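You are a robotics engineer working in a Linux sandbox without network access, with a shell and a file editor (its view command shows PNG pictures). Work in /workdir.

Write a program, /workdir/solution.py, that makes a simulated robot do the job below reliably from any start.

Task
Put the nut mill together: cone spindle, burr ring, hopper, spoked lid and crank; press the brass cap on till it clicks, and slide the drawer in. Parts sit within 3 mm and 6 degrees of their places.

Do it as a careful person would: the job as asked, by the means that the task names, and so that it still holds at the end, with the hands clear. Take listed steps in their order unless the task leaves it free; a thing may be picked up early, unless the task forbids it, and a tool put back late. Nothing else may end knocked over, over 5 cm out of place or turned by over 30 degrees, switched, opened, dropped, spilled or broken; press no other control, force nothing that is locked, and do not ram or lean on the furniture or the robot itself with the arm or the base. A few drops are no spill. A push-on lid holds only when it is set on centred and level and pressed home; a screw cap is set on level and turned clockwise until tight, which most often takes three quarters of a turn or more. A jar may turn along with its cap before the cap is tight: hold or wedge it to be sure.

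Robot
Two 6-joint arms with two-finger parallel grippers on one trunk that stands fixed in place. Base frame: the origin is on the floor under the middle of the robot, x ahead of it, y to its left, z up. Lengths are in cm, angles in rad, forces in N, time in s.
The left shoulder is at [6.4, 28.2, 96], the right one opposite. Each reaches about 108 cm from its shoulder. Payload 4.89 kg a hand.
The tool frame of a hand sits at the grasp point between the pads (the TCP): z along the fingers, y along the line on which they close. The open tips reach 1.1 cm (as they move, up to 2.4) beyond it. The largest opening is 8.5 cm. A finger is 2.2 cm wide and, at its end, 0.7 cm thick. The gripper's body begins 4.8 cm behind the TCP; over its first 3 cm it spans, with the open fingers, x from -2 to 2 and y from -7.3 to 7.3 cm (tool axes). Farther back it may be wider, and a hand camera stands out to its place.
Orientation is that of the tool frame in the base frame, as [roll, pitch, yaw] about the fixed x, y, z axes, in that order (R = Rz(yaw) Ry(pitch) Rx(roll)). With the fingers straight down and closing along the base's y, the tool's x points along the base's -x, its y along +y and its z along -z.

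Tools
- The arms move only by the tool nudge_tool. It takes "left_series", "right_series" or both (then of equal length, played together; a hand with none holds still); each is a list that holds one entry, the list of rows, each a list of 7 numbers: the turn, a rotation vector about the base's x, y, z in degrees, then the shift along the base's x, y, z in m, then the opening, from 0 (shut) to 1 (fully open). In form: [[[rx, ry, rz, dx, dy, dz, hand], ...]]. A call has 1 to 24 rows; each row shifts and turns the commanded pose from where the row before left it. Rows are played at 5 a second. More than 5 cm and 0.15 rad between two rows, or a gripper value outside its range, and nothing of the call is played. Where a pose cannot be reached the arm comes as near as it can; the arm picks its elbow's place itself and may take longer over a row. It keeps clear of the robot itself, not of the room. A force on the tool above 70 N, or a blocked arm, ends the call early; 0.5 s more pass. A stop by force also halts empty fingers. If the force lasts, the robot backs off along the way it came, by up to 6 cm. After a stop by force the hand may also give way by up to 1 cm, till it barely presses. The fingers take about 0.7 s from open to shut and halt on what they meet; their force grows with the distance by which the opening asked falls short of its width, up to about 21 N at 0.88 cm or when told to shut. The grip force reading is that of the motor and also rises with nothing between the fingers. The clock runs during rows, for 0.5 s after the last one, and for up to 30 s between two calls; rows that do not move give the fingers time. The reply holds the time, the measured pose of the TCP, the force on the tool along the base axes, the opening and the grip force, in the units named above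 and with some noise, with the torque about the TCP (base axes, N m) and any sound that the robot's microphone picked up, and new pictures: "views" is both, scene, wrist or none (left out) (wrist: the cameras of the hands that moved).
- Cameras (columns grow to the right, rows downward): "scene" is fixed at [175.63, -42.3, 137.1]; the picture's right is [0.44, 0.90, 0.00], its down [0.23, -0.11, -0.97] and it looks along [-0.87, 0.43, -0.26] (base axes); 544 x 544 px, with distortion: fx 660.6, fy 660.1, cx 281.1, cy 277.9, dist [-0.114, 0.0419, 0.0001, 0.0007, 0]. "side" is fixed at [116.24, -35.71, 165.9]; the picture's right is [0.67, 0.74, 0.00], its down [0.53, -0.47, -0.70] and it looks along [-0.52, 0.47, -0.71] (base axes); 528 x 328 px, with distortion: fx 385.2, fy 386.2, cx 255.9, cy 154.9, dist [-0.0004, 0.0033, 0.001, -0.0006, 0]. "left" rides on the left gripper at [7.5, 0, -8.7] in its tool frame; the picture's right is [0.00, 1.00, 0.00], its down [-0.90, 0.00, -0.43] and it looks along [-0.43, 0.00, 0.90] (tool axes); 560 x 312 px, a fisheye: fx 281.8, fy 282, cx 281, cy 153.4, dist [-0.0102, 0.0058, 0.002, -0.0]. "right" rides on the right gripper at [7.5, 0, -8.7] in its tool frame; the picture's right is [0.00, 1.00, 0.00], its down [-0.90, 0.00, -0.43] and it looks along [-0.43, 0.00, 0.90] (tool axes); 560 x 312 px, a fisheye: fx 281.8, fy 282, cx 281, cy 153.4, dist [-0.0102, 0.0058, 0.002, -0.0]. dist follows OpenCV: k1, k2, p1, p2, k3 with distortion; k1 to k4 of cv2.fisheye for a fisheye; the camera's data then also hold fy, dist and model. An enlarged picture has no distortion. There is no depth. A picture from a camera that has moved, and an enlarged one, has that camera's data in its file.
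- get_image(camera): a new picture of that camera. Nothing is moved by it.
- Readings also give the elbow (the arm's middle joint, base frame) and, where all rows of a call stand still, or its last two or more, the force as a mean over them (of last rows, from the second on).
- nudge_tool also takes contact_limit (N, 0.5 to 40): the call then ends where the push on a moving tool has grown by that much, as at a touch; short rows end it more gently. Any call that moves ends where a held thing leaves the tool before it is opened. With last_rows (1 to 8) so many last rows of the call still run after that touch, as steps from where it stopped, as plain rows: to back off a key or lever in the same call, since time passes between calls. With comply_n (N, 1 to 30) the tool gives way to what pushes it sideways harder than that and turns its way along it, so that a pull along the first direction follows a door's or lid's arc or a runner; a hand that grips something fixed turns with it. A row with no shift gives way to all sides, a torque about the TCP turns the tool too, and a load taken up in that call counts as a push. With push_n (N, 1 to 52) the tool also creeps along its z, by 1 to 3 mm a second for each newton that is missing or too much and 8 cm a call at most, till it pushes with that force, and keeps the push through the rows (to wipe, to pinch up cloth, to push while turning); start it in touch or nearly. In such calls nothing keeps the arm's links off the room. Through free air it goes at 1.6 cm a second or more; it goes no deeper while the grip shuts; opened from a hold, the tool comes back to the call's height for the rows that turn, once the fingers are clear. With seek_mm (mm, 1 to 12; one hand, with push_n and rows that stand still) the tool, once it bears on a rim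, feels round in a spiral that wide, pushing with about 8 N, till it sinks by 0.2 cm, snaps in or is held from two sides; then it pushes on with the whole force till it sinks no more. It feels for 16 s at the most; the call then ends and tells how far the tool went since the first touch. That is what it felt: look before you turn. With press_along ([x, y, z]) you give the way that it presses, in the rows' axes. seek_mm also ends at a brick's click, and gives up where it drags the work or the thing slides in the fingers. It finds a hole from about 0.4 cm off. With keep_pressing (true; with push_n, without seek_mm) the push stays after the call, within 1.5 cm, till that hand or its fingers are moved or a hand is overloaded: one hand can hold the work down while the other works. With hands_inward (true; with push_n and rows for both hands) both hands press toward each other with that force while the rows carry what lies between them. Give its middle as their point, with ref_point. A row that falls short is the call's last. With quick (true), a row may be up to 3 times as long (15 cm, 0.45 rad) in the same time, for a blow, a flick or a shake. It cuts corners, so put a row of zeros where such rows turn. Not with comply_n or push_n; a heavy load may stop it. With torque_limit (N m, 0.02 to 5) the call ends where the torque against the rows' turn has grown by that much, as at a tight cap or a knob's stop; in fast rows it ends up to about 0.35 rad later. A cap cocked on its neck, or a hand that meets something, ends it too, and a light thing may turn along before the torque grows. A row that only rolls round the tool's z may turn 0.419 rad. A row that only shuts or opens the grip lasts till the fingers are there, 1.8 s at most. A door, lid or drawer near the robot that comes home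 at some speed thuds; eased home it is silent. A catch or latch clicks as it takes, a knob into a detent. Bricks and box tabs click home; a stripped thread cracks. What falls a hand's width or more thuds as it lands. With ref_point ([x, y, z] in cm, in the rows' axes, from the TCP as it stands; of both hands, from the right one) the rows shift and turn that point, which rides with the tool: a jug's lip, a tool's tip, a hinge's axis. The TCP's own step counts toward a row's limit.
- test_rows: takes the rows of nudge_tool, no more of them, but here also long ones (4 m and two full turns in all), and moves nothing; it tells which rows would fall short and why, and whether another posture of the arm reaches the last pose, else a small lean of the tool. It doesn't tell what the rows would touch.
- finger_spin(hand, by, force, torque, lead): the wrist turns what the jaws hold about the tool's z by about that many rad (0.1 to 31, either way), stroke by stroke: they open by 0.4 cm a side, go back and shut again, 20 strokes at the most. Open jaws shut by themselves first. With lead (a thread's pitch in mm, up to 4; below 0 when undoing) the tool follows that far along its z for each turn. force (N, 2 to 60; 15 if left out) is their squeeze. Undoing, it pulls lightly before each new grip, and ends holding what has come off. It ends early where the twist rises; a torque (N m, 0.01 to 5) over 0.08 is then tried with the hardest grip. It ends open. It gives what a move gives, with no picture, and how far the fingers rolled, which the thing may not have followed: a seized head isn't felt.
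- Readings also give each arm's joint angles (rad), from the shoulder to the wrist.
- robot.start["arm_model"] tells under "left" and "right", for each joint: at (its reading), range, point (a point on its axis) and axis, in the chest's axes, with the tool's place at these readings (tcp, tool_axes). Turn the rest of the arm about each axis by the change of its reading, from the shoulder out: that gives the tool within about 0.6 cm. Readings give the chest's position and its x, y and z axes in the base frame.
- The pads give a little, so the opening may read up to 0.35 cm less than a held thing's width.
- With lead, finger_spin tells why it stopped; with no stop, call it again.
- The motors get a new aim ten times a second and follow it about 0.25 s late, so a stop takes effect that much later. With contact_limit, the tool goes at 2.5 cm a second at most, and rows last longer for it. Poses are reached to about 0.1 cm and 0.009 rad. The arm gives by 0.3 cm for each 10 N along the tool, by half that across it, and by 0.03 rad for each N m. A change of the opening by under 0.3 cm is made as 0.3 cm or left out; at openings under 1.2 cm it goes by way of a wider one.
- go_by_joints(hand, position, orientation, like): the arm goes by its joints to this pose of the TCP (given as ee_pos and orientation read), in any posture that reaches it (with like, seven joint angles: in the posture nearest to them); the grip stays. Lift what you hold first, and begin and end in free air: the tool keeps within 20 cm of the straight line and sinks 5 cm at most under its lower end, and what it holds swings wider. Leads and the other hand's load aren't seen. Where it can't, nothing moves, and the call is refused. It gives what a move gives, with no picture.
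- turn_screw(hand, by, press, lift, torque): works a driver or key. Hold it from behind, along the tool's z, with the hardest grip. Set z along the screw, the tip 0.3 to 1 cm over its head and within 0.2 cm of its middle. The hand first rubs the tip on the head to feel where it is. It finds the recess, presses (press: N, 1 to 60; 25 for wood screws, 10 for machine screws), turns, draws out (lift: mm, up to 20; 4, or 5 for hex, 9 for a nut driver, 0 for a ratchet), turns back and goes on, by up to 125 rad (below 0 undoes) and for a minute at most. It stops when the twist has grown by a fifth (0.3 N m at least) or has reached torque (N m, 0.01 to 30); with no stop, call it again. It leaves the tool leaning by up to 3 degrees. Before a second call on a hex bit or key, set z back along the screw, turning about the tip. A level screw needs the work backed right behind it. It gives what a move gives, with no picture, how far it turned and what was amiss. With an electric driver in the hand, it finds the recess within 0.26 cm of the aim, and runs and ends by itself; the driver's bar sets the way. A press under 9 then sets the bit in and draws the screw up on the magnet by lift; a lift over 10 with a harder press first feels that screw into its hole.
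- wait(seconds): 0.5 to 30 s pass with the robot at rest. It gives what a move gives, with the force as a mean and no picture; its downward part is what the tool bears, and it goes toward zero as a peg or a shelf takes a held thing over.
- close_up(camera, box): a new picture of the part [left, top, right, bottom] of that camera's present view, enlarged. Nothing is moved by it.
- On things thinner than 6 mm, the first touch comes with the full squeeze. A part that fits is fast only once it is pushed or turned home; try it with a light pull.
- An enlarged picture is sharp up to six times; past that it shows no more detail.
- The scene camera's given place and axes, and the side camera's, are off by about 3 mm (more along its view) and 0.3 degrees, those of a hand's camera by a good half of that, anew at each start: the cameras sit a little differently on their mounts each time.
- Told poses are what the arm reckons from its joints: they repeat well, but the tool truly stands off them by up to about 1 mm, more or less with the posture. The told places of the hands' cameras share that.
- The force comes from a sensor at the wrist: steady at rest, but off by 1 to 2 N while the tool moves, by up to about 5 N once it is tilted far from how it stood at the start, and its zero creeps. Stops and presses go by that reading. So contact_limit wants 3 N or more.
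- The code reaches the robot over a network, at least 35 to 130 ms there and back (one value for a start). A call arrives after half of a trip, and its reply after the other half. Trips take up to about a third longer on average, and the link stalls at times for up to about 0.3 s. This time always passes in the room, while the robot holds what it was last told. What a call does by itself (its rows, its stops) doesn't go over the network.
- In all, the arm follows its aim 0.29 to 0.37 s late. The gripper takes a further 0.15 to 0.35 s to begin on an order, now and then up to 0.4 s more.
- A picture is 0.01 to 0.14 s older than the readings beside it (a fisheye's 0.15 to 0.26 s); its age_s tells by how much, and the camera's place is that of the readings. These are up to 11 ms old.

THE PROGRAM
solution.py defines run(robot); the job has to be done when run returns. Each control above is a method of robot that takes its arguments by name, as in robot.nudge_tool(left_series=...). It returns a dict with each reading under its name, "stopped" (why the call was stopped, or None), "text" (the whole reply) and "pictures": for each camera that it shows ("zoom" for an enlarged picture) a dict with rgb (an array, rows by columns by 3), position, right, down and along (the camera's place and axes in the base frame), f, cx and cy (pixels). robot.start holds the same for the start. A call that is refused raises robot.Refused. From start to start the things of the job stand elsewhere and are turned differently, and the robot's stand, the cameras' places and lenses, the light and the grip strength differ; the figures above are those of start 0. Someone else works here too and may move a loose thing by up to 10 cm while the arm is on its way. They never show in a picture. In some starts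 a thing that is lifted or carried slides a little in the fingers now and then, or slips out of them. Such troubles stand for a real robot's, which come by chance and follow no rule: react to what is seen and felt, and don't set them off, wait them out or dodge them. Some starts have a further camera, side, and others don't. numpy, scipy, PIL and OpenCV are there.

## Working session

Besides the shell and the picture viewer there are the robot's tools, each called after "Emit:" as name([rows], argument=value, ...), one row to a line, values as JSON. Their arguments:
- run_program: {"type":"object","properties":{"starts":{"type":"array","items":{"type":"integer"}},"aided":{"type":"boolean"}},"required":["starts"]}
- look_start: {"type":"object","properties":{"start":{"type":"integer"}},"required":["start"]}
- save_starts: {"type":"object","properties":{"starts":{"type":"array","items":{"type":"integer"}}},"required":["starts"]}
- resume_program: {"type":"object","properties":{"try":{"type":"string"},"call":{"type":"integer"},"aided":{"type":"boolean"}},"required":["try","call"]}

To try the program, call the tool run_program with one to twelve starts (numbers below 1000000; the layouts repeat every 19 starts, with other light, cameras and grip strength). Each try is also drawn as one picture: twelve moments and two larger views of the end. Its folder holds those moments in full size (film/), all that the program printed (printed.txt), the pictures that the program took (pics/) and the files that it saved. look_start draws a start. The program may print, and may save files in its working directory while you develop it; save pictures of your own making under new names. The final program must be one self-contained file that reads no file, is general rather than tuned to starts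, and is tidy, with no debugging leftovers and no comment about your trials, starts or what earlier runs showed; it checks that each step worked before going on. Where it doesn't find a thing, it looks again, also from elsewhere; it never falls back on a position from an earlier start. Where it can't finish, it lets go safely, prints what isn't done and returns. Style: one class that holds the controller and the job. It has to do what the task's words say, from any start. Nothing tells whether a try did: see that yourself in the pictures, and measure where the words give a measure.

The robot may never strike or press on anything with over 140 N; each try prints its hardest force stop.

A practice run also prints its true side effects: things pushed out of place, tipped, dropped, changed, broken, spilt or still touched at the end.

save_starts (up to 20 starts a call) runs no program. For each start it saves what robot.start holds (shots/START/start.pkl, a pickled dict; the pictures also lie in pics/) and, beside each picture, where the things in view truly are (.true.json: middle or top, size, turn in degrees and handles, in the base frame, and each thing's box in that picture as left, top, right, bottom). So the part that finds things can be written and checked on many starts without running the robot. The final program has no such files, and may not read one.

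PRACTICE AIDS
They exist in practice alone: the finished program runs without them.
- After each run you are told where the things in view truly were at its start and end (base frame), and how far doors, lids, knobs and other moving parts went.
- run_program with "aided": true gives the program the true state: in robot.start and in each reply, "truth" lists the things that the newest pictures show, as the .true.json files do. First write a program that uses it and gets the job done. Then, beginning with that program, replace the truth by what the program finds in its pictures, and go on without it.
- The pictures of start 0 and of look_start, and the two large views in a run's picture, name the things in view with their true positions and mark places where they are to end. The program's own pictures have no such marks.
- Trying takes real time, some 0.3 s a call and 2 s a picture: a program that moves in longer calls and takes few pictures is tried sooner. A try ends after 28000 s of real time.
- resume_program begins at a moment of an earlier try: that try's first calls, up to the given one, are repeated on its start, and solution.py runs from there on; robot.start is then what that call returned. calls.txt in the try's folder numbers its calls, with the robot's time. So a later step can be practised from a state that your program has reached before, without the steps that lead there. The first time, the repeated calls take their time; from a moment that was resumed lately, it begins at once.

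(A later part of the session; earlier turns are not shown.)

```bash
cd /workdir; cat src/a_geometry.py
```

```text
"""Puts the nut mill together. Lengths are in cm, angles in degrees, forces in N.

The hand cameras find every part by matching a model of its edges. A part is measured again in
the fingers, next to its seat and by the same camera, so that the camera's own errors cancel.
"""
from collections import namedtuple
from contextlib import contextmanager
from functools import lru_cache

import cv2
import numpy as np
from scipy.sparse.csgraph import connected_components, dijkstra
from scipy.spatial import cKDTree
from scipy.spatial.transform import Rotation

COUNTER = 90.0
UP = np.array([0.0, 0.0, 1.0])
SIDE = {"left": 1, "right": -1}


# ---------------------------------------------------------------- poses (4 x 4 matrices)

def shift(x=0.0, y=0.0, z=0.0):
    pose = np.eye(4)
    pose[:3, 3] = x, y, z
    return pose


def turn(x=0.0, y=0.0, z=0.0):
    """The pose for a rotation vector."""
    pose = np.eye(4)
    pose[:3, :3] = Rotation.from_rotvec([x, y, z], degrees=True).as_matrix()
    return pose


def turn_between(start, end):
    return Rotation.from_matrix(end[:3, :3] @ start[:3, :3].T).as_rotvec(degrees=True)


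def inverse(pose):
    return np.linalg.inv(pose)


def apply(pose, points):
    return np.asarray(points, float) @ pose[:3, :3].T + pose[:3, 3]


def wrap(angle, period=360.0):
    return (angle + period / 2) % period - period / 2


def bearing(vector):
    return np.degrees(np.arctan2(vector[1], vector[0]))


def lean(pose):
    return np.degrees(np.arccos(np.clip(pose[2, 2], -1, 1)))


def upright(pose):
    return shift(*pose[:3, 3]) @ turn(z=bearing(pose[:3, 0]))


def compass(radius, step):
    """Level offsets of that length, one every `step` degrees."""
    angles = np.radians(np.arange(0, 360, step))
    return radius * np.c_[np.cos(angles), np.sin(angles), 0 * angles]


def unit(vectors):
    return vectors / (np.linalg.norm(vectors, axis=-1, keepdims=True) + 1e-12)


# ---------------------------------------------------------------- models of the parts

Box = namedtuple("Box", "low high")
Lathe = namedtuple("Lathe", "profile frame")
Shape = namedtuple("Shape", "solids cuts edges flanks paint")

# Colours as log(green / red), log(blue / green).
WALNUT, BEECH, BRASS = (-0.29, -0.23), (-0.19, -0.29), (-0.23, -0.68)
GREEN, STEEL = (0.13, -0.26), (-0.04, -0.06)


def box(x0, x1, y0, y1, z0, z1):
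    return Box(np.array([x0, y0, z0]), np.array([x1, y1, z1]))


def lathe(*profile, frame=np.eye(4)):
    """A body of revolution about the frame's z, from its outline of (radius, height) pairs."""
    return Lathe(np.array(profile, float), frame)


def rod(radius, z0, z1, frame=np.eye(4)):
    return lathe((0, z0), (radius, z0), (radius, z1), (0, z1), frame=frame)


def circle(radius, z, frame=np.eye(4)):
    """Edge samples are rows of a point and its tangent."""
    angle = np.linspace(0, 2 * np.pi, int(16 + 10 * radius), endpoint=False)
    cos, sin, zero = np.cos(angle), np.sin(angle), np.zeros_like(angle)
    points = apply(frame, np.c_[radius * cos, radius * sin, zero + z])
    return np.c_[points, np.c_[-sin, cos, zero] @ frame[:3, :3].T]


def line(start, end):
    start, end = np.array(start, float), np.array(end, float)
    count = int(4 + 1.2 * np.linalg.norm(end - start))
    steps = (np.arange(count)[:, None] + 1.0) / (count + 1)
    return np.c_[start + steps * (end - start), np.tile(unit(end - start), (count, 1))]


def mirrored(edges):
    return np.vstack([edges, edges * [1, -1, 1, 1, -1, 1]])


def chain(z, *corners):
    """Level edges through the corners, and their mirror image in y."""
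    return mirrored(np.vstack([line((*a, z), (*b, z)) for a, b in zip(corners, corners[1:])]))


def pads(opening, tip):
    """The fingers' pale side faces, as the hand's camera sees them."""
    inner, outer, back = opening / 2 + 0.11, opening / 2 + 0.74, tip - 3.65
    edges = [line((1.1, y, tip - 0.4), (1.1, y, back)) for y in (inner, outer)]
    edges += [line((x, inner, z), (x, outer, z)) for x, z in ((1.1, back), (0.98, tip))]
    return Shape([box(-1, 1, inner, outer, back, tip - 0.2)], (), mirrored(np.vstack(edges)), (), ())


def around(edges, step):
    """The edges, repeated every `step` degrees about z."""
    return np.vstack([(edges.reshape(-1, 3) @ turn(z=a)[:3, :3].T).reshape(-1, 6)
                      for a in range(0, 360, step)])


def square(half, z):
    return around(line((half, -half, z), (half, half, z)), 90)


def shape(solids, edges, paint, flanks=(), cuts=()):
    """flanks: lathes whose outline shows as an edge. paint: (edge samples, colour) pairs."""
    spots = [np.c_[where[:, :3], np.tile(colour, (len(where), 1))] for where, colour in paint]
    return Shape(solids, cuts, np.vstack(edges), flanks, np.vstack(spots))


LUG = (0.375, 2.55), (0.375, 3.29), (-0.375, 3.29), (-0.375, 2.55)
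CRANK_KNOB = shift(x=8.0)
DRAWER_KNOB = shift(6.17, 0, 2.2) @ turn(y=90)

# Each origin is under the part's axis or middle. The case's slot and the drawer's knob face +x.
SHAPES = {
    "case": shape(
        [box(-6.4, 6.4, -6.4, 6.4, 0, 0.7), box(-5.55, 5.55, -5.55, 5.55, 0.7, 7.4),
         box(-6.08, 6.08, -6.08, 6.08, 7.4, 8.5)],
        [square(6.08, 8.5), circle(2.67, 8.5), circle(2, 7.3), circle(0.91, 6.45),
         circle(0.55, 6.45), square(6.44, 0.68), line((5.55, -3.6, 4.82), (5.55, 3.6, 4.82)),
         chain(8.5, (0.48, 2.6), (0.48, 3.41), (-0.48, 3.41), (-0.48, 2.6))],
        [(square(4.5, 8.5), WALNUT), (line((5.55, -2.8, 5.8), (5.55, 2.8, 5.8)), BRASS),
         (line((-5.55, -2.8, 5.8), (-5.55, 2.8, 5.8)), WALNUT)],
        cuts=[rod(2.67, 7.3, 20), rod(2, 6.45, 20), box(-0.48, 0.48, -3.41, 3.41, 7.3, 20),
              box(-4.6, 20, -3.75, 3.75, 0.7, 4.82)]),
    "block": shape(
        [box(-3.18, 3.18, -3.18, 3.18, 0, 1.8)], [square(3.18, 1.8)], [(square(2.6, 1.8), BEECH)]),
    "spindle": shape(
        [rod(0.39, 0, 1.3), lathe((0, 1.3), (1.75, 1.3), (1.75, 1.42), (0.7, 4.6), (0, 4.6)),
         rod(0.6, 4.6, 10.95), box(-0.39, 0.39, -0.39, 0.39, 10.95, 12.4),
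         lathe((0, 12.4), (0.35, 12.4), (0.35, 13.13), (0.25, 13.25), (0, 13.25))],
        [circle(1.75, 1.42), circle(0.7, 4.6), circle(0.6, 10.95), square(0.39, 12.4),
         circle(0.35, 13.13), circle(0.25, 13.25)],
        [(circle(1.25, 3), STEEL), (circle(0.55, 8)[::3], STEEL)],
        flanks=[lathe((1.75, 1.42), (0.7, 4.6)), lathe((0.6, 4.6), (0.6, 10.95)),
                lathe((0.35, 12.4), (0.35, 13.13))]),
    "ring": shape(
        [lathe((1.8, 0), (2.58, 0), (2.58, 2.28), (2.46, 2.4), (2.1, 2.4), (1.5, 0.9)),
         box(-0.37, 0.37, 2, 3.29, 0, 1.06), box(-0.37, 0.37, -3.29, -2, 0, 1.06)],
        [circle(2.585, 2.28), circle(2.1, 2.4), circle(2.58, 0), circle(1.85, 0),
         chain(1.06, *LUG), chain(0, *LUG)],
        [(circle(2.3, 2.4), STEEL), (circle(2.53, 1.5), STEEL), (circle(2.2, 0), STEEL)],
        flanks=[lathe((2.58, 0), (2.58, 2.28))]),
    "hopper": shape(
        [lathe((2.66, 0), (3.03, 0), (3.03, 1.15), (4.95, 4.28), (4.95, 5.5), (4.68, 5.5),
               (4.6, 5.4), (4.6, 4.3), (2.66, 1.2))],
        [circle(4.955, 5.5), circle(4.68, 5.5), circle(2.66, 1.2), circle(2.66, 0.13),
         circle(4.95, 4.28), circle(4.6, 4.3), circle(3.03, 0)],
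        [(circle(3.7, 3), GREEN), (circle(4.8, 5.5), GREEN), (circle(4, 2.7), GREEN)],
        flanks=[lathe((3.03, 1.15), (4.95, 4.28))]),
    "lid": shape(
        [lathe((4, 0), (4.35, 0), (4.52, 0.3), (4.52, 0.75), (5, 0.75), (5, 1.1), (4, 1.1)),
         lathe((0.65, 0), (1.3, 0), (1.3, 2.6), (0.84, 2.6), (0.65, 2.42)),
         *(rod(0.45, 1.2, 4.1, turn(z=a) @ shift(z=0.42) @ turn(y=90)) for a in (0, 120, 240))],
        [circle(5, 1.1), circle(5, 0.75), circle(4, 1.1), circle(4, 0), circle(1.3, 2.6),
         circle(0.84, 2.6), circle(0.65, 2.42), circle(0.65, 0),
         around(chain(0.85, (1.3, 0.41), (4, 0.41)), 120)],
        [(circle(4.5, 1.1), STEEL), (circle(4.2, 0), STEEL)],
        flanks=[lathe((1.3, 1.1), (1.3, 2.6))]),
    "crank": shape(
        [rod(1.21, 0, 1.48), box(0, 8.7, -0.7, 0.7, 0, 0.5),
         lathe((0, 0.5), (0.7, 0.5), (1.25, 2), (1.25, 3), (0.7, 4), (0, 4), frame=CRANK_KNOB)],
        [circle(1.21, 1.48), circle(1.21, 0.15), square(0.44, 1.48), chain(0.5, (1, 0.7), (7, 0.7)),
         circle(1.25, 2.5, CRANK_KNOB)],
        [(circle(0.6, 4, CRANK_KNOB), WALNUT), (circle(1.2, 2.5, CRANK_KNOB), WALNUT),
         (line((1.5, 0, 0.5), (6, 0, 0.5)), STEEL), (circle(1.16, 0.8)[::2], STEEL)],
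        flanks=[lathe((1.21, 0), (1.21, 1.48))],
        cuts=[box(-0.44, 0.44, -0.44, 0.44, -1, 2)]),
    "cap": shape(
        [lathe((0.36, 0), (1.05, 0), (1.05, 1.42), (0.6, 1.82), (0, 1.82), (0, 1), (0.36, 1))],
        [circle(1.05, 1.42), circle(0.6, 1.82), circle(1.05, 0.03), circle(0.5, 0)],
        [(circle(0.85, 1.6), BRASS), (circle(1, 0.7), BRASS), (circle(0.8, 0), BRASS)],
        flanks=[lathe((1.05, 0), (1.05, 1.42))]),
    "drawer": shape(
        [box(-4.62, 5.22, -3.6, 3.6, 0, 3.5), box(5.22, 6.17, -4.6, 4.6, 0, 4.4),
         rod(0.4, 0, 0.8, DRAWER_KNOB), rod(0.9, 0.8, 2.2, DRAWER_KNOB)],
        [chain(3.5, (-4.62, 0), (-4.62, 3.6), (5.22, 3.6)),
         chain(3.5, (-4.15, 0), (-4.15, 3.12), (4.69, 3.12), (4.69, 0)),
         chain(4.4, (5.22, 0), (5.22, 4.6), (6.17, 4.6), (6.17, 0)),
         chain(0.05, (-4.62, 0), (-4.62, 3.6), (5.22, 3.6)), chain(0.1, (6.17, 0), (6.17, 4.6))],
        [(chain(3.5, (-4.4, 0), (-4.4, 3.4), (4.9, 3.4)), BEECH),
         (line((5.7, -4, 4.4), (5.7, 4, 4.4)), WALNUT), (line((7.1, 0, 3.1), (8, 0, 3.1)), BRASS)],
        flanks=[lathe((0.9, 0.9), (0.9, 1.9), frame=DRAWER_KNOB)],
        cuts=[box(-4.15, 4.69, -3.12, 3.12, 0.47, 20)]),
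}


def solid_distance(solid, points):
    """Signed distance from a box or a lathe, below zero inside."""
    if isinstance(solid, Box):
        over = np.maximum(solid.low - points, points - solid.high)
        return np.linalg.norm(np.maximum(over, 0), axis=1) + np.minimum(over.max(axis=1), 0)
    local = apply(inverse(solid.frame), points)
    r, z = np.hypot(local[:, 0], local[:, 1]), local[:, 2]
    least, inside = np.full(len(r), np.inf), np.zeros(len(r), bool)
    for (r0, z0), (r1, z1) in zip(solid.profile, np.roll(solid.profile, -1, axis=0)):
        if r0 or r1:
            dr, dz = r1 - r0, z1 - z0
            t = np.clip(((r - r0) * dr + (z - z0) * dz) / (dr * dr + dz * dz), 0, 1)
            least = np.minimum(least, np.hypot(r - r0 - t * dr, z - z0 - t * dz))
            if dz:
                inside ^= ((z0 > z) != (z1 > z)) & (r < r0 + (z - z0) * dr / dz)
    return np.where(inside, -least, least)


def bounds(model):
    corners = []
    for solid in model.solids:
        if isinstance(solid, Box):
            corners += [solid.low, solid.high]
        else:
            r, (z0, z1) = solid.profile[:, 0].max(), np.sort(solid.profile[:, 1])[[0, -1]]
            corners += list(apply(solid.frame, [(-r, -r, z0), (r, r, z1)]))
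    return Box(np.min(corners, axis=0), np.max(corners, axis=0))


def skin(model):
    """Points about 1.5 cm apart on the edges of a part's solids."""
    points = []
    for solid in model.solids:
        if isinstance(solid, Box):
            ticks = [np.linspace(a, b, int((b - a) / 1.5) + 2) for a, b in zip(*solid)]
            grid = np.stack(np.meshgrid(*ticks), axis=-1).reshape(-1, 3)
            points += list(grid[((grid == solid.low) | (grid == solid.high)).sum(axis=1) >= 2])
        else:
            points += [p for r, z in solid.profile if r for p in circle(r, z, solid.frame)[::3, :3]]
    return np.array(points)[np.unique(np.round(points), axis=0, return_index=True)[1]]


def middle_of(model):
    return np.mean(bounds(model), axis=0)


def radius_of(model):
    low, high = bounds(model)
    return (high - low).max() / 2


def laid(model, turned):
    """The pose of a part that is turned so and rests on the ground with its middle over the origin."""
    x, y, _ = apply(turned, middle_of(model))
    return shift(-x, -y, -apply(turned, skin(model))[:, 2].min()) @ turned


def distance(model, pose, points, within=0.0):
    """Signed distance from a part; farther off than `within`, that from the box around it."""
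    local = apply(inverse(pose), np.reshape(points, (-1, 3)))
    result = solid_distance(bounds(model), local)
    near = result <= within
    if near.any():
        exact = np.min([solid_distance(solid, local[near]) for solid in model.solids], axis=0)
        for cut in model.cuts:
            exact = np.maximum(exact, -solid_distance(cut, local[near]))
        result[near] = exact
    return result.reshape(np.shape(points)[:-1])


def outline(flank, eye):
    """The two lines along which a cone or cylinder turns away from the eye."""
    x, y, z = apply(inverse(flank.frame), eye)
    (r0, z0), (r1, z1) = flank.profile
    cos = (r0 + (r1 - r0) * (z - z0) / (z1 - z0)) / (np.hypot(x, y) + 1e-9)
    lines = []
    if abs(cos) < 0.6:
        for angle in np.arctan2(y, x) + np.arccos(cos) * np.array([1, -1]):
            ends = [(r * np.cos(angle), r * np.sin(angle), h) for r, h in flank.profile]
            lines.append(line(*apply(flank.frame, ends)))
    return lines


def unhidden(points, eye, bodies, balls=()):
    """Which points the eye sees past the (model, pose) bodies and the (x, y, z, radius) balls."""
    rays = unit(eye - points)
    steps = np.r_[0.12, 0.2, np.arange(0.3, 20, 0.2)]
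    probes = points[:, None] + rays[:, None] * steps[:, None]
    beyond = steps > np.linalg.norm(eye - points, axis=1)[:, None]
    seen = np.ones(len(points), bool)
    for model, pose in bodies:
        seen[seen] = ((distance(model, pose, probes[seen]) > -0.02) | beyond[seen]).all(axis=1)
    if len(balls):
        to_ball = balls[None, :, :3] - points[:, None]
        along = np.maximum((to_ball * rays[:, None]).sum(axis=2), 0)
        miss = np.linalg.norm(to_ball - along[..., None] * rays[:, None], axis=2)
        seen &= (miss > balls[:, 3]).all(axis=1)
    return seen


def seen_edges(model, pose, eye, bodies=(), balls=()):
    """The edge samples, in the part's frame, that can be seen from the eye."""
    local_eye = apply(inverse(pose), eye)
    edges = np.vstack([model.edges] + [e for f in model.flanks for e in outline(f, local_eye)])
    return edges[unhidden(apply(pose, edges[:, :3]), eye, [(model, pose), *bodies], balls)]
```

```bash
cd /workdir; cat src/b_vision.py
```

```text
# ---------------------------------------------------------------- measuring a part in pictures

# camera: its pose (x right, y down, z ahead). light: log of the colours. edges: per pixel, the
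# edge's strength (0 to 1) times the cosine and sine of twice its normal's angle.
View = namedtuple("View", "camera focal centre light edges faint balls")
Fit = namedtuple("Fit", "pose support")


def by_support(found):
    """A key that sorts the best fit first."""
    return -found.support


def nearest(views, pose):
    return sorted(views, key=lambda view: np.linalg.norm((view.camera - pose)[:3, 3]))[:5]


def make_view(picture, camera, balls):
    light = cv2.GaussianBlur(np.log(picture["rgb"].astype(np.float32) + 20), (0, 0), 1.1)
    gx, gy = (cv2.Sobel(light, cv2.CV_32F, *order, scale=1 / 8) for order in ((1, 0), (0, 1)))
    doubled = np.dstack([(gx * gx - gy * gy).mean(axis=2), (2 * gx * gy).mean(axis=2)])
    power = np.linalg.norm(doubled, axis=2, keepdims=True)
    faint = max(2.5 * np.sqrt(np.median(power)), 0.006)
    ahead = apply(inverse(camera), balls[:, :3])[:, 2] > balls[:, 3]
    return View(camera, picture["f"], np.array([picture["cx"], picture["cy"]]), light,
                (doubled / (power + faint ** 2)).astype(np.float32), faint, balls[ahead])


def project(view, points):
    local = apply(inverse(view.camera), points)
    return view.centre + view.focal * local[..., :2] / np.maximum(local[..., 2:], 0.1)


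def in_frame(view, pixels):
    return ((pixels > 4) & (pixels < np.array(view.light.shape[1::-1]) - 5)).all(axis=-1)


def sample(image, pixels, border=cv2.BORDER_CONSTANT):
    return cv2.remap(image, pixels.astype(np.float32), None, cv2.INTER_LINEAR, borderMode=border)


def chroma(light):
    return np.diff(light, axis=-1)


def colour_likeness(found, wanted):
    return np.exp(-((found - wanted) ** 2).sum(axis=-1) / (2 * 0.16 ** 2))


def moved(frame, change):
    """The motion for a shift and a turn along the frame's axes."""
    return frame @ shift(*change[:3]) @ turn(*change[3:]) @ inverse(frame)


def sight(view, edges, pose, frame):
    """Pixels and normals of edge samples, and how far each way of moving shifts them across."""
    points, tangents = apply(pose, edges[:, :3]), edges[:, 3:] @ pose[:3, :3].T
    pixels = project(view, points)
    normals = unit(project(view, points + 0.01 * tangents) - pixels) @ [[0, 1], [-1, 0]]
    slopes = [((project(view, apply(moved(frame, 0.01 * way), points)) - pixels) * normals).sum(1)
              for way in np.eye(6)]
    return pixels, normals, np.transpose(slopes) / 0.01


def samples_in_view(model, pose, view, bodies):
    edges = seen_edges(model, pose, view.camera[:3, 3], bodies, view.balls)
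    points = apply(pose, edges[:, :3])
    end_on = np.abs((unit(points - view.camera[:3, 3]) * (edges[:, 3:] @ pose[:3, :3].T)).sum(1))
    return edges[in_frame(view, project(view, points)) & (end_on < 0.97)]


def best_on_grid(pose, frame, reach, view, edges):
    """Tries a grid of changes up to `reach`. Returns the best one and the reach left after it."""
    _, normals, slopes = sight(view, edges, pose, frame)
    rate = np.percentile(np.abs(slopes), 95, axis=0) + 1e-6
    step = 2.0
    while np.prod(2 * np.round(rate * reach / step) + 1) > 9000:
        step *= 1.1
    counts = np.round(rate * reach / step).astype(int)
    axes = [np.arange(-n, n + 1) * step / r for n, r in zip(counts, rate)]
    changes = np.stack(np.meshgrid(*axes), axis=-1).reshape(-1, 6)
    turns = Rotation.from_rotvec(changes[:, 3:], degrees=True).as_matrix().transpose(0, 2, 1)
    local = inverse(frame) @ pose
    points = apply(local, edges[:, :3]) @ turns + changes[:, None, :3]
    pixels = project(view, apply(frame, points))
    ahead = project(view, apply(frame, points + 0.01 * edges[:, 3:] @ local[:3, :3].T @ turns))
    tx, ty = np.moveaxis(unit(ahead - pixels), -1, 0)
    field = sample(cv2.GaussianBlur(view.edges, (0, 0), 0.45 * step), pixels)
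    score = (field[..., 0] * (ty * ty - tx * tx) - field[..., 1] * 2 * tx * ty).mean(axis=1)
    score *= 1 - 0.1 * ((changes / (reach + 1e-6)) ** 2).sum(axis=1)
    return changes[score.argmax()], np.minimum(reach, 1.3 * step / rate)


def nearest_edges(view, pixels, normals, window):
    """For each sample, the offset of the likeliest edge along its normal, and its weight."""
    across = np.arange(-int(2.5 * window) - 2, int(2.5 * window) + 3)
    tangents = normals @ [[0, 1], [-1, 0]]
    middle = pixels[:, None] + normals[:, None] * across[:, None]
    profile = np.mean([sample(view.light, middle + tangents[:, None] * t, cv2.BORDER_REPLICATE)
                       for t in (-2, 0, 2)], axis=0)
    slope = np.sqrt((np.gradient(profile, axis=1) ** 2).mean(axis=2))
    before, here, after = slope[:, :-2], slope[:, 1:-1], slope[:, 2:]
    offsets = across[1:-1] + 0.5 * (after - before) / np.maximum(2 * here - before - after, 1e-6)
    weights = (here >= before) & (here > after)
    weights = weights * here ** 2 / (here ** 2 + view.faint ** 2)
    weights *= np.exp(-0.5 * (offsets / window) ** 2)
    pick = np.arange(len(pixels)), (weights * here ** 0.3).argmax(axis=1)
    return np.clip(offsets[pick], across[0], across[-1]), weights[pick]


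def refine(model, pose, views, spread, frame, bodies, change):
    """Draws the model onto the nearest edges, beginning with that change of its pose."""
    for slack in (3, 3, 2, 2, 1.4, 1.4, 1, 1, 1):
        now, about = moved(frame, change) @ pose, shift(*(frame[:3, :3] @ change[:3])) @ frame
        if slack in (3, 1.4):
            seen = [(view, samples_in_view(model, now, view, bodies)) for view in views]
            seen = [(view, edges) for view, edges in seen if len(edges) >= 12]
        if not seen:
            return Fit(pose, 0.0)
        normal, wish, found = np.diag(spread ** -2), -change / spread ** 2, []
        for view, edges in seen:
            pixels, normals, slopes = sight(view, edges, now, about)
            per_cm = np.median(np.linalg.norm(slopes[:, :3], axis=1))
            window = max(1.3, 0.025 * per_cm)
            offsets, weights = nearest_edges(view, pixels, normals, slack * window)
            found.append(weights)
            weighted = slopes.T * weights * min(1, 60 / len(edges)) / window ** 2
            normal, wish = normal + weighted @ slopes, wish + weighted @ offsets
        change = change + np.linalg.solve(normal, wish)
    return Fit(moved(frame, change) @ pose, float(np.minimum(np.concatenate(found) / 0.6, 1).mean()))


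def fit(model, pose, views, spread, frame=None, bodies=()):
    """Fits a part's pose to the edges in the views.

    spread: how far off the given pose may well be along and about the axes of `frame`, which is
    the part's own if left out. bodies: what else may hide it. The support is the share of the
    model's edges that is found in the pictures. A pose far off has to have clearly more of it.
    """
    frame = pose if frame is None else frame
    spread = np.array(spread, float) + 1e-4
    change, reach = np.zeros(6), 2.5 * spread
    near = refine(model, pose, views, spread, frame, bodies, change)
    for _ in range(2):
        now = moved(frame, change) @ pose
        edges = samples_in_view(model, now, views[0], bodies)
        if len(edges) < 12:
            return near
        step, reach = best_on_grid(now, shift(*(frame[:3, :3] @ change[:3])) @ frame, reach,
                                   views[0], edges[::1 + len(edges) // 150])
        change += step
    far = refine(model, pose, views, spread, frame, bodies, change)
    return far if far.support > near.support + 0.03 else near


def paint_likeness(model, pose, views, bodies=()):
    """How well the part's colours agree with the views, from 0 to 1; None if none is seen."""
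    points, found = apply(pose, model.paint[:, :3]), []
    for view in views:
        pixels = project(view, points)
        seen = in_frame(view, pixels)
        seen &= unhidden(points, view.camera[:3, 3], [(model, pose), *bodies], view.balls)
        colours = chroma(sample(view.light, pixels[None])[0])
        found += list(colour_likeness(colours, model.paint[:, 3:])[seen])
    return float(np.mean(found)) if found else None


# ---------------------------------------------------------------- finding things on the counter

CELL = 0.2
AREA = Box(np.array([36.0, -48.0]), np.array([114.0, 66.0]))
CELLS = tuple(np.round((AREA.high - AREA.low) / CELL).astype(int))
Layer = namedtuple("Layer", "edges colours counts")


def flatten(view, bodies):
    """A view from above, ready to be fused: its edges with their angles in the base frame, its
    colours, and where neither the hand nor one of the bodies is in the way."""
    free = np.ones(view.light.shape[:2], np.float32)
    depths = apply(inverse(view.camera), view.balls[:, :3])[:, 2]
    for pixel, radius, depth in zip(project(view, view.balls[:, :3]), view.balls[:, 3], depths):
        cv2.circle(free, pixel.astype(int), int(1.15 * view.focal * radius / depth + 4), 0, -1)
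    for model, pose in bodies:
        corners = np.stack(np.meshgrid(*zip(*bounds(model))), axis=-1).reshape(-1, 3)
        hull = cv2.convexHull(project(view, apply(pose, corners)).astype(np.int32))
        cv2.fillConvexPoly(free, hull, 0)
    angle = 2 * np.radians(bearing(view.camera[:3, 0]))
    to_base = np.float32([[np.cos(angle), np.sin(angle)], [np.sin(angle), -np.cos(angle)]])
    edges = cv2.GaussianBlur(view.edges, (0, 0), 1.0) @ to_base
    return view, np.dstack([edges, chroma(view.light)]) * free[..., None], free


def cell_grid(height):
    """Maps a cell's (column, row, 1) to its place. Below the counter, the cells grow with depth."""
    scale = max(1, 1 - height / 40)
    x, y = (AREA.low + AREA.high + scale * (AREA.low - AREA.high)) / 2
    return np.array([[scale * CELL, 0, x], [0, scale * CELL, y], [0, 0, COUNTER + height], [0, 0, 1]])


def fuser(flat_views):
    """Gives a function that lays the views over each other at a height above the counter.
    Edges add up only at their true height."""
    @lru_cache(maxsize=None)
    def layer(height):
        sums, counts = np.zeros((*CELLS[::-1], 4), np.float32), np.zeros(CELLS[::-1], np.float32)
        for view, image, free in flat_views:
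            lens = np.c_[view.focal * np.eye(3)[:, :2], [*view.centre, 1]]
            warp = lens @ inverse(view.camera)[:3] @ cell_grid(height)
            for source, total in ((image, sums), (free, counts)):
                total += cv2.warpPerspective(source, warp, CELLS,
                                             flags=cv2.INTER_LINEAR | cv2.WARP_INVERSE_MAP)
        return Layer(sums[..., :2] / (counts[..., None] + 0.3),
                     sums[..., 2:] / (counts[..., None] + 1e-3), counts)
    return layer


def search(layer, model, rest, yaws, count=5):
    """The likeliest poses of a part that lies as `rest` but for its place and yaw."""
    overhead = 500 * UP
    edges = seen_edges(model, rest, overhead)
    edges = edges[np.abs(edges[:, 3:] @ rest[2, :3]) < 0.7]
    paint = model.paint[unhidden(apply(rest, model.paint[:, :3]), overhead, [(model, rest)])]
    edges, paint = edges[::1 + len(edges) // 110], paint[::1 + len(paint) // 24]
    (columns, rows), pad = CELLS, 75

    @lru_cache(maxsize=None)
    def edge_map(height, way):
        doubled = -np.float32([np.cos(way * np.pi / 6), np.sin(way * np.pi / 6)])
        return np.pad(layer(height).edges @ doubled, pad)

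    @lru_cache(maxsize=None)
    def colour_map(height, wanted):
        return np.pad(colour_likeness(layer(height).colours, np.float32(wanted)), pad)

    def response(kind, point, key):
        j, i = pad + np.round(point[:2] / CELL).astype(int)
        return kind(round(2 * point[2]) / 2, key)[i:i + rows, j:j + columns]

    best, best_yaw = np.full((rows, columns), -1.0), np.zeros((rows, columns))
    for yaw in yaws:
        pose = turn(z=yaw) @ rest
        form, colour = np.zeros((2, rows, columns), np.float32)
        for point, tangent in zip(apply(pose, edges[:, :3]), edges[:, 3:] @ pose[:3, :3].T):
            form += response(edge_map, point, round(bearing(tangent) / 15) % 12)
        for point, wanted in zip(apply(pose, paint[:, :3]), paint[:, 3:]):
            colour += response(colour_map, point, tuple(wanted))
        score = form / len(edges) * (0.2 + 0.8 * colour / len(paint))
        best_yaw[score > best] = yaw
        best = np.maximum(best, score)
    found = []
    for _ in range(count):
        i, j = np.unravel_index(best.argmax(), best.shape)
        place = AREA.low + CELL * np.array([j, i])
        found.append(shift(*place, COUNTER) @ turn(z=best_yaw[i, j]) @ rest)
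        cv2.circle(best, (int(j), int(i)), int(2.5 / CELL), -1, -1)
    return found


def raised_points(flat_views, layer):
    """Points of whatever stands on the counter: edges on whose height several views agree."""
    heights = np.r_[-90, -60, -40, -25, -15, -8, -3, np.arange(0, 13, 0.5)]
    voxels = []
    for view, image, _ in flat_views:
        v, u = 2 * np.array(np.nonzero(np.linalg.norm(image[::2, ::2, :2], axis=2) > 0.3))
        if not 0 < len(u) < 32000:
            continue
        own = image[v, u, :2]
        rays = np.c_[(np.c_[u, v] - view.centre) / view.focal, u * 0 + 1] @ view.camera[:3, :3].T
        eye, scores, points = view.camera[:3, 3], [], []
        for height in heights:
            points.append(eye + rays * ((COUNTER + height - eye[2]) / rays[:, 2:]))
            grid = cell_grid(height)
            cells = ((points[-1][:, :2] - grid[:2, 2]) / grid[0, 0])[None]
            count = sample(layer(height).counts, cells)[0]
            others = sample(layer(height).edges, cells)[0] * (count[:, None] + 0.3) - own
            scores.append((others * unit(own)).sum(axis=1) / (count + 0.5) * (count > 1.5))
        scores = np.array(scores)
        level = (scores - 0.006 * np.maximum(heights, 0)[:, None]).argmax(axis=0)
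        pick = level, np.arange(len(u))
        apart = np.abs(heights[:, None] - heights[level]) > 2
        sure = (heights[level] >= 1) & (scores[pick] > 0.2)
        sure &= scores[pick] > 1.35 * (scores * apart).max(axis=0)
        voxels.append(np.unique(np.round(np.array(points)[pick][sure] / 0.5), axis=0) * 0.5)
    voxels, votes = np.unique(np.vstack(voxels), axis=0, return_counts=True)
    return voxels[votes >= 3]


def solid_things(points):
    """Drops specks and lone straight lines, which shadows, glints and the floor give rise to."""
    tree = cKDTree(points)
    count, labels = connected_components(tree.sparse_distance_matrix(tree, 1.3), directed=False)
    groups = [points[labels == label] for label in range(count)]
    return np.vstack([points[:0]] + [group for group in groups if len(group) >= 20
                                     and np.linalg.eigvalsh(np.cov(group[:, :2].T))[0] > 0.5 ** 2])
```

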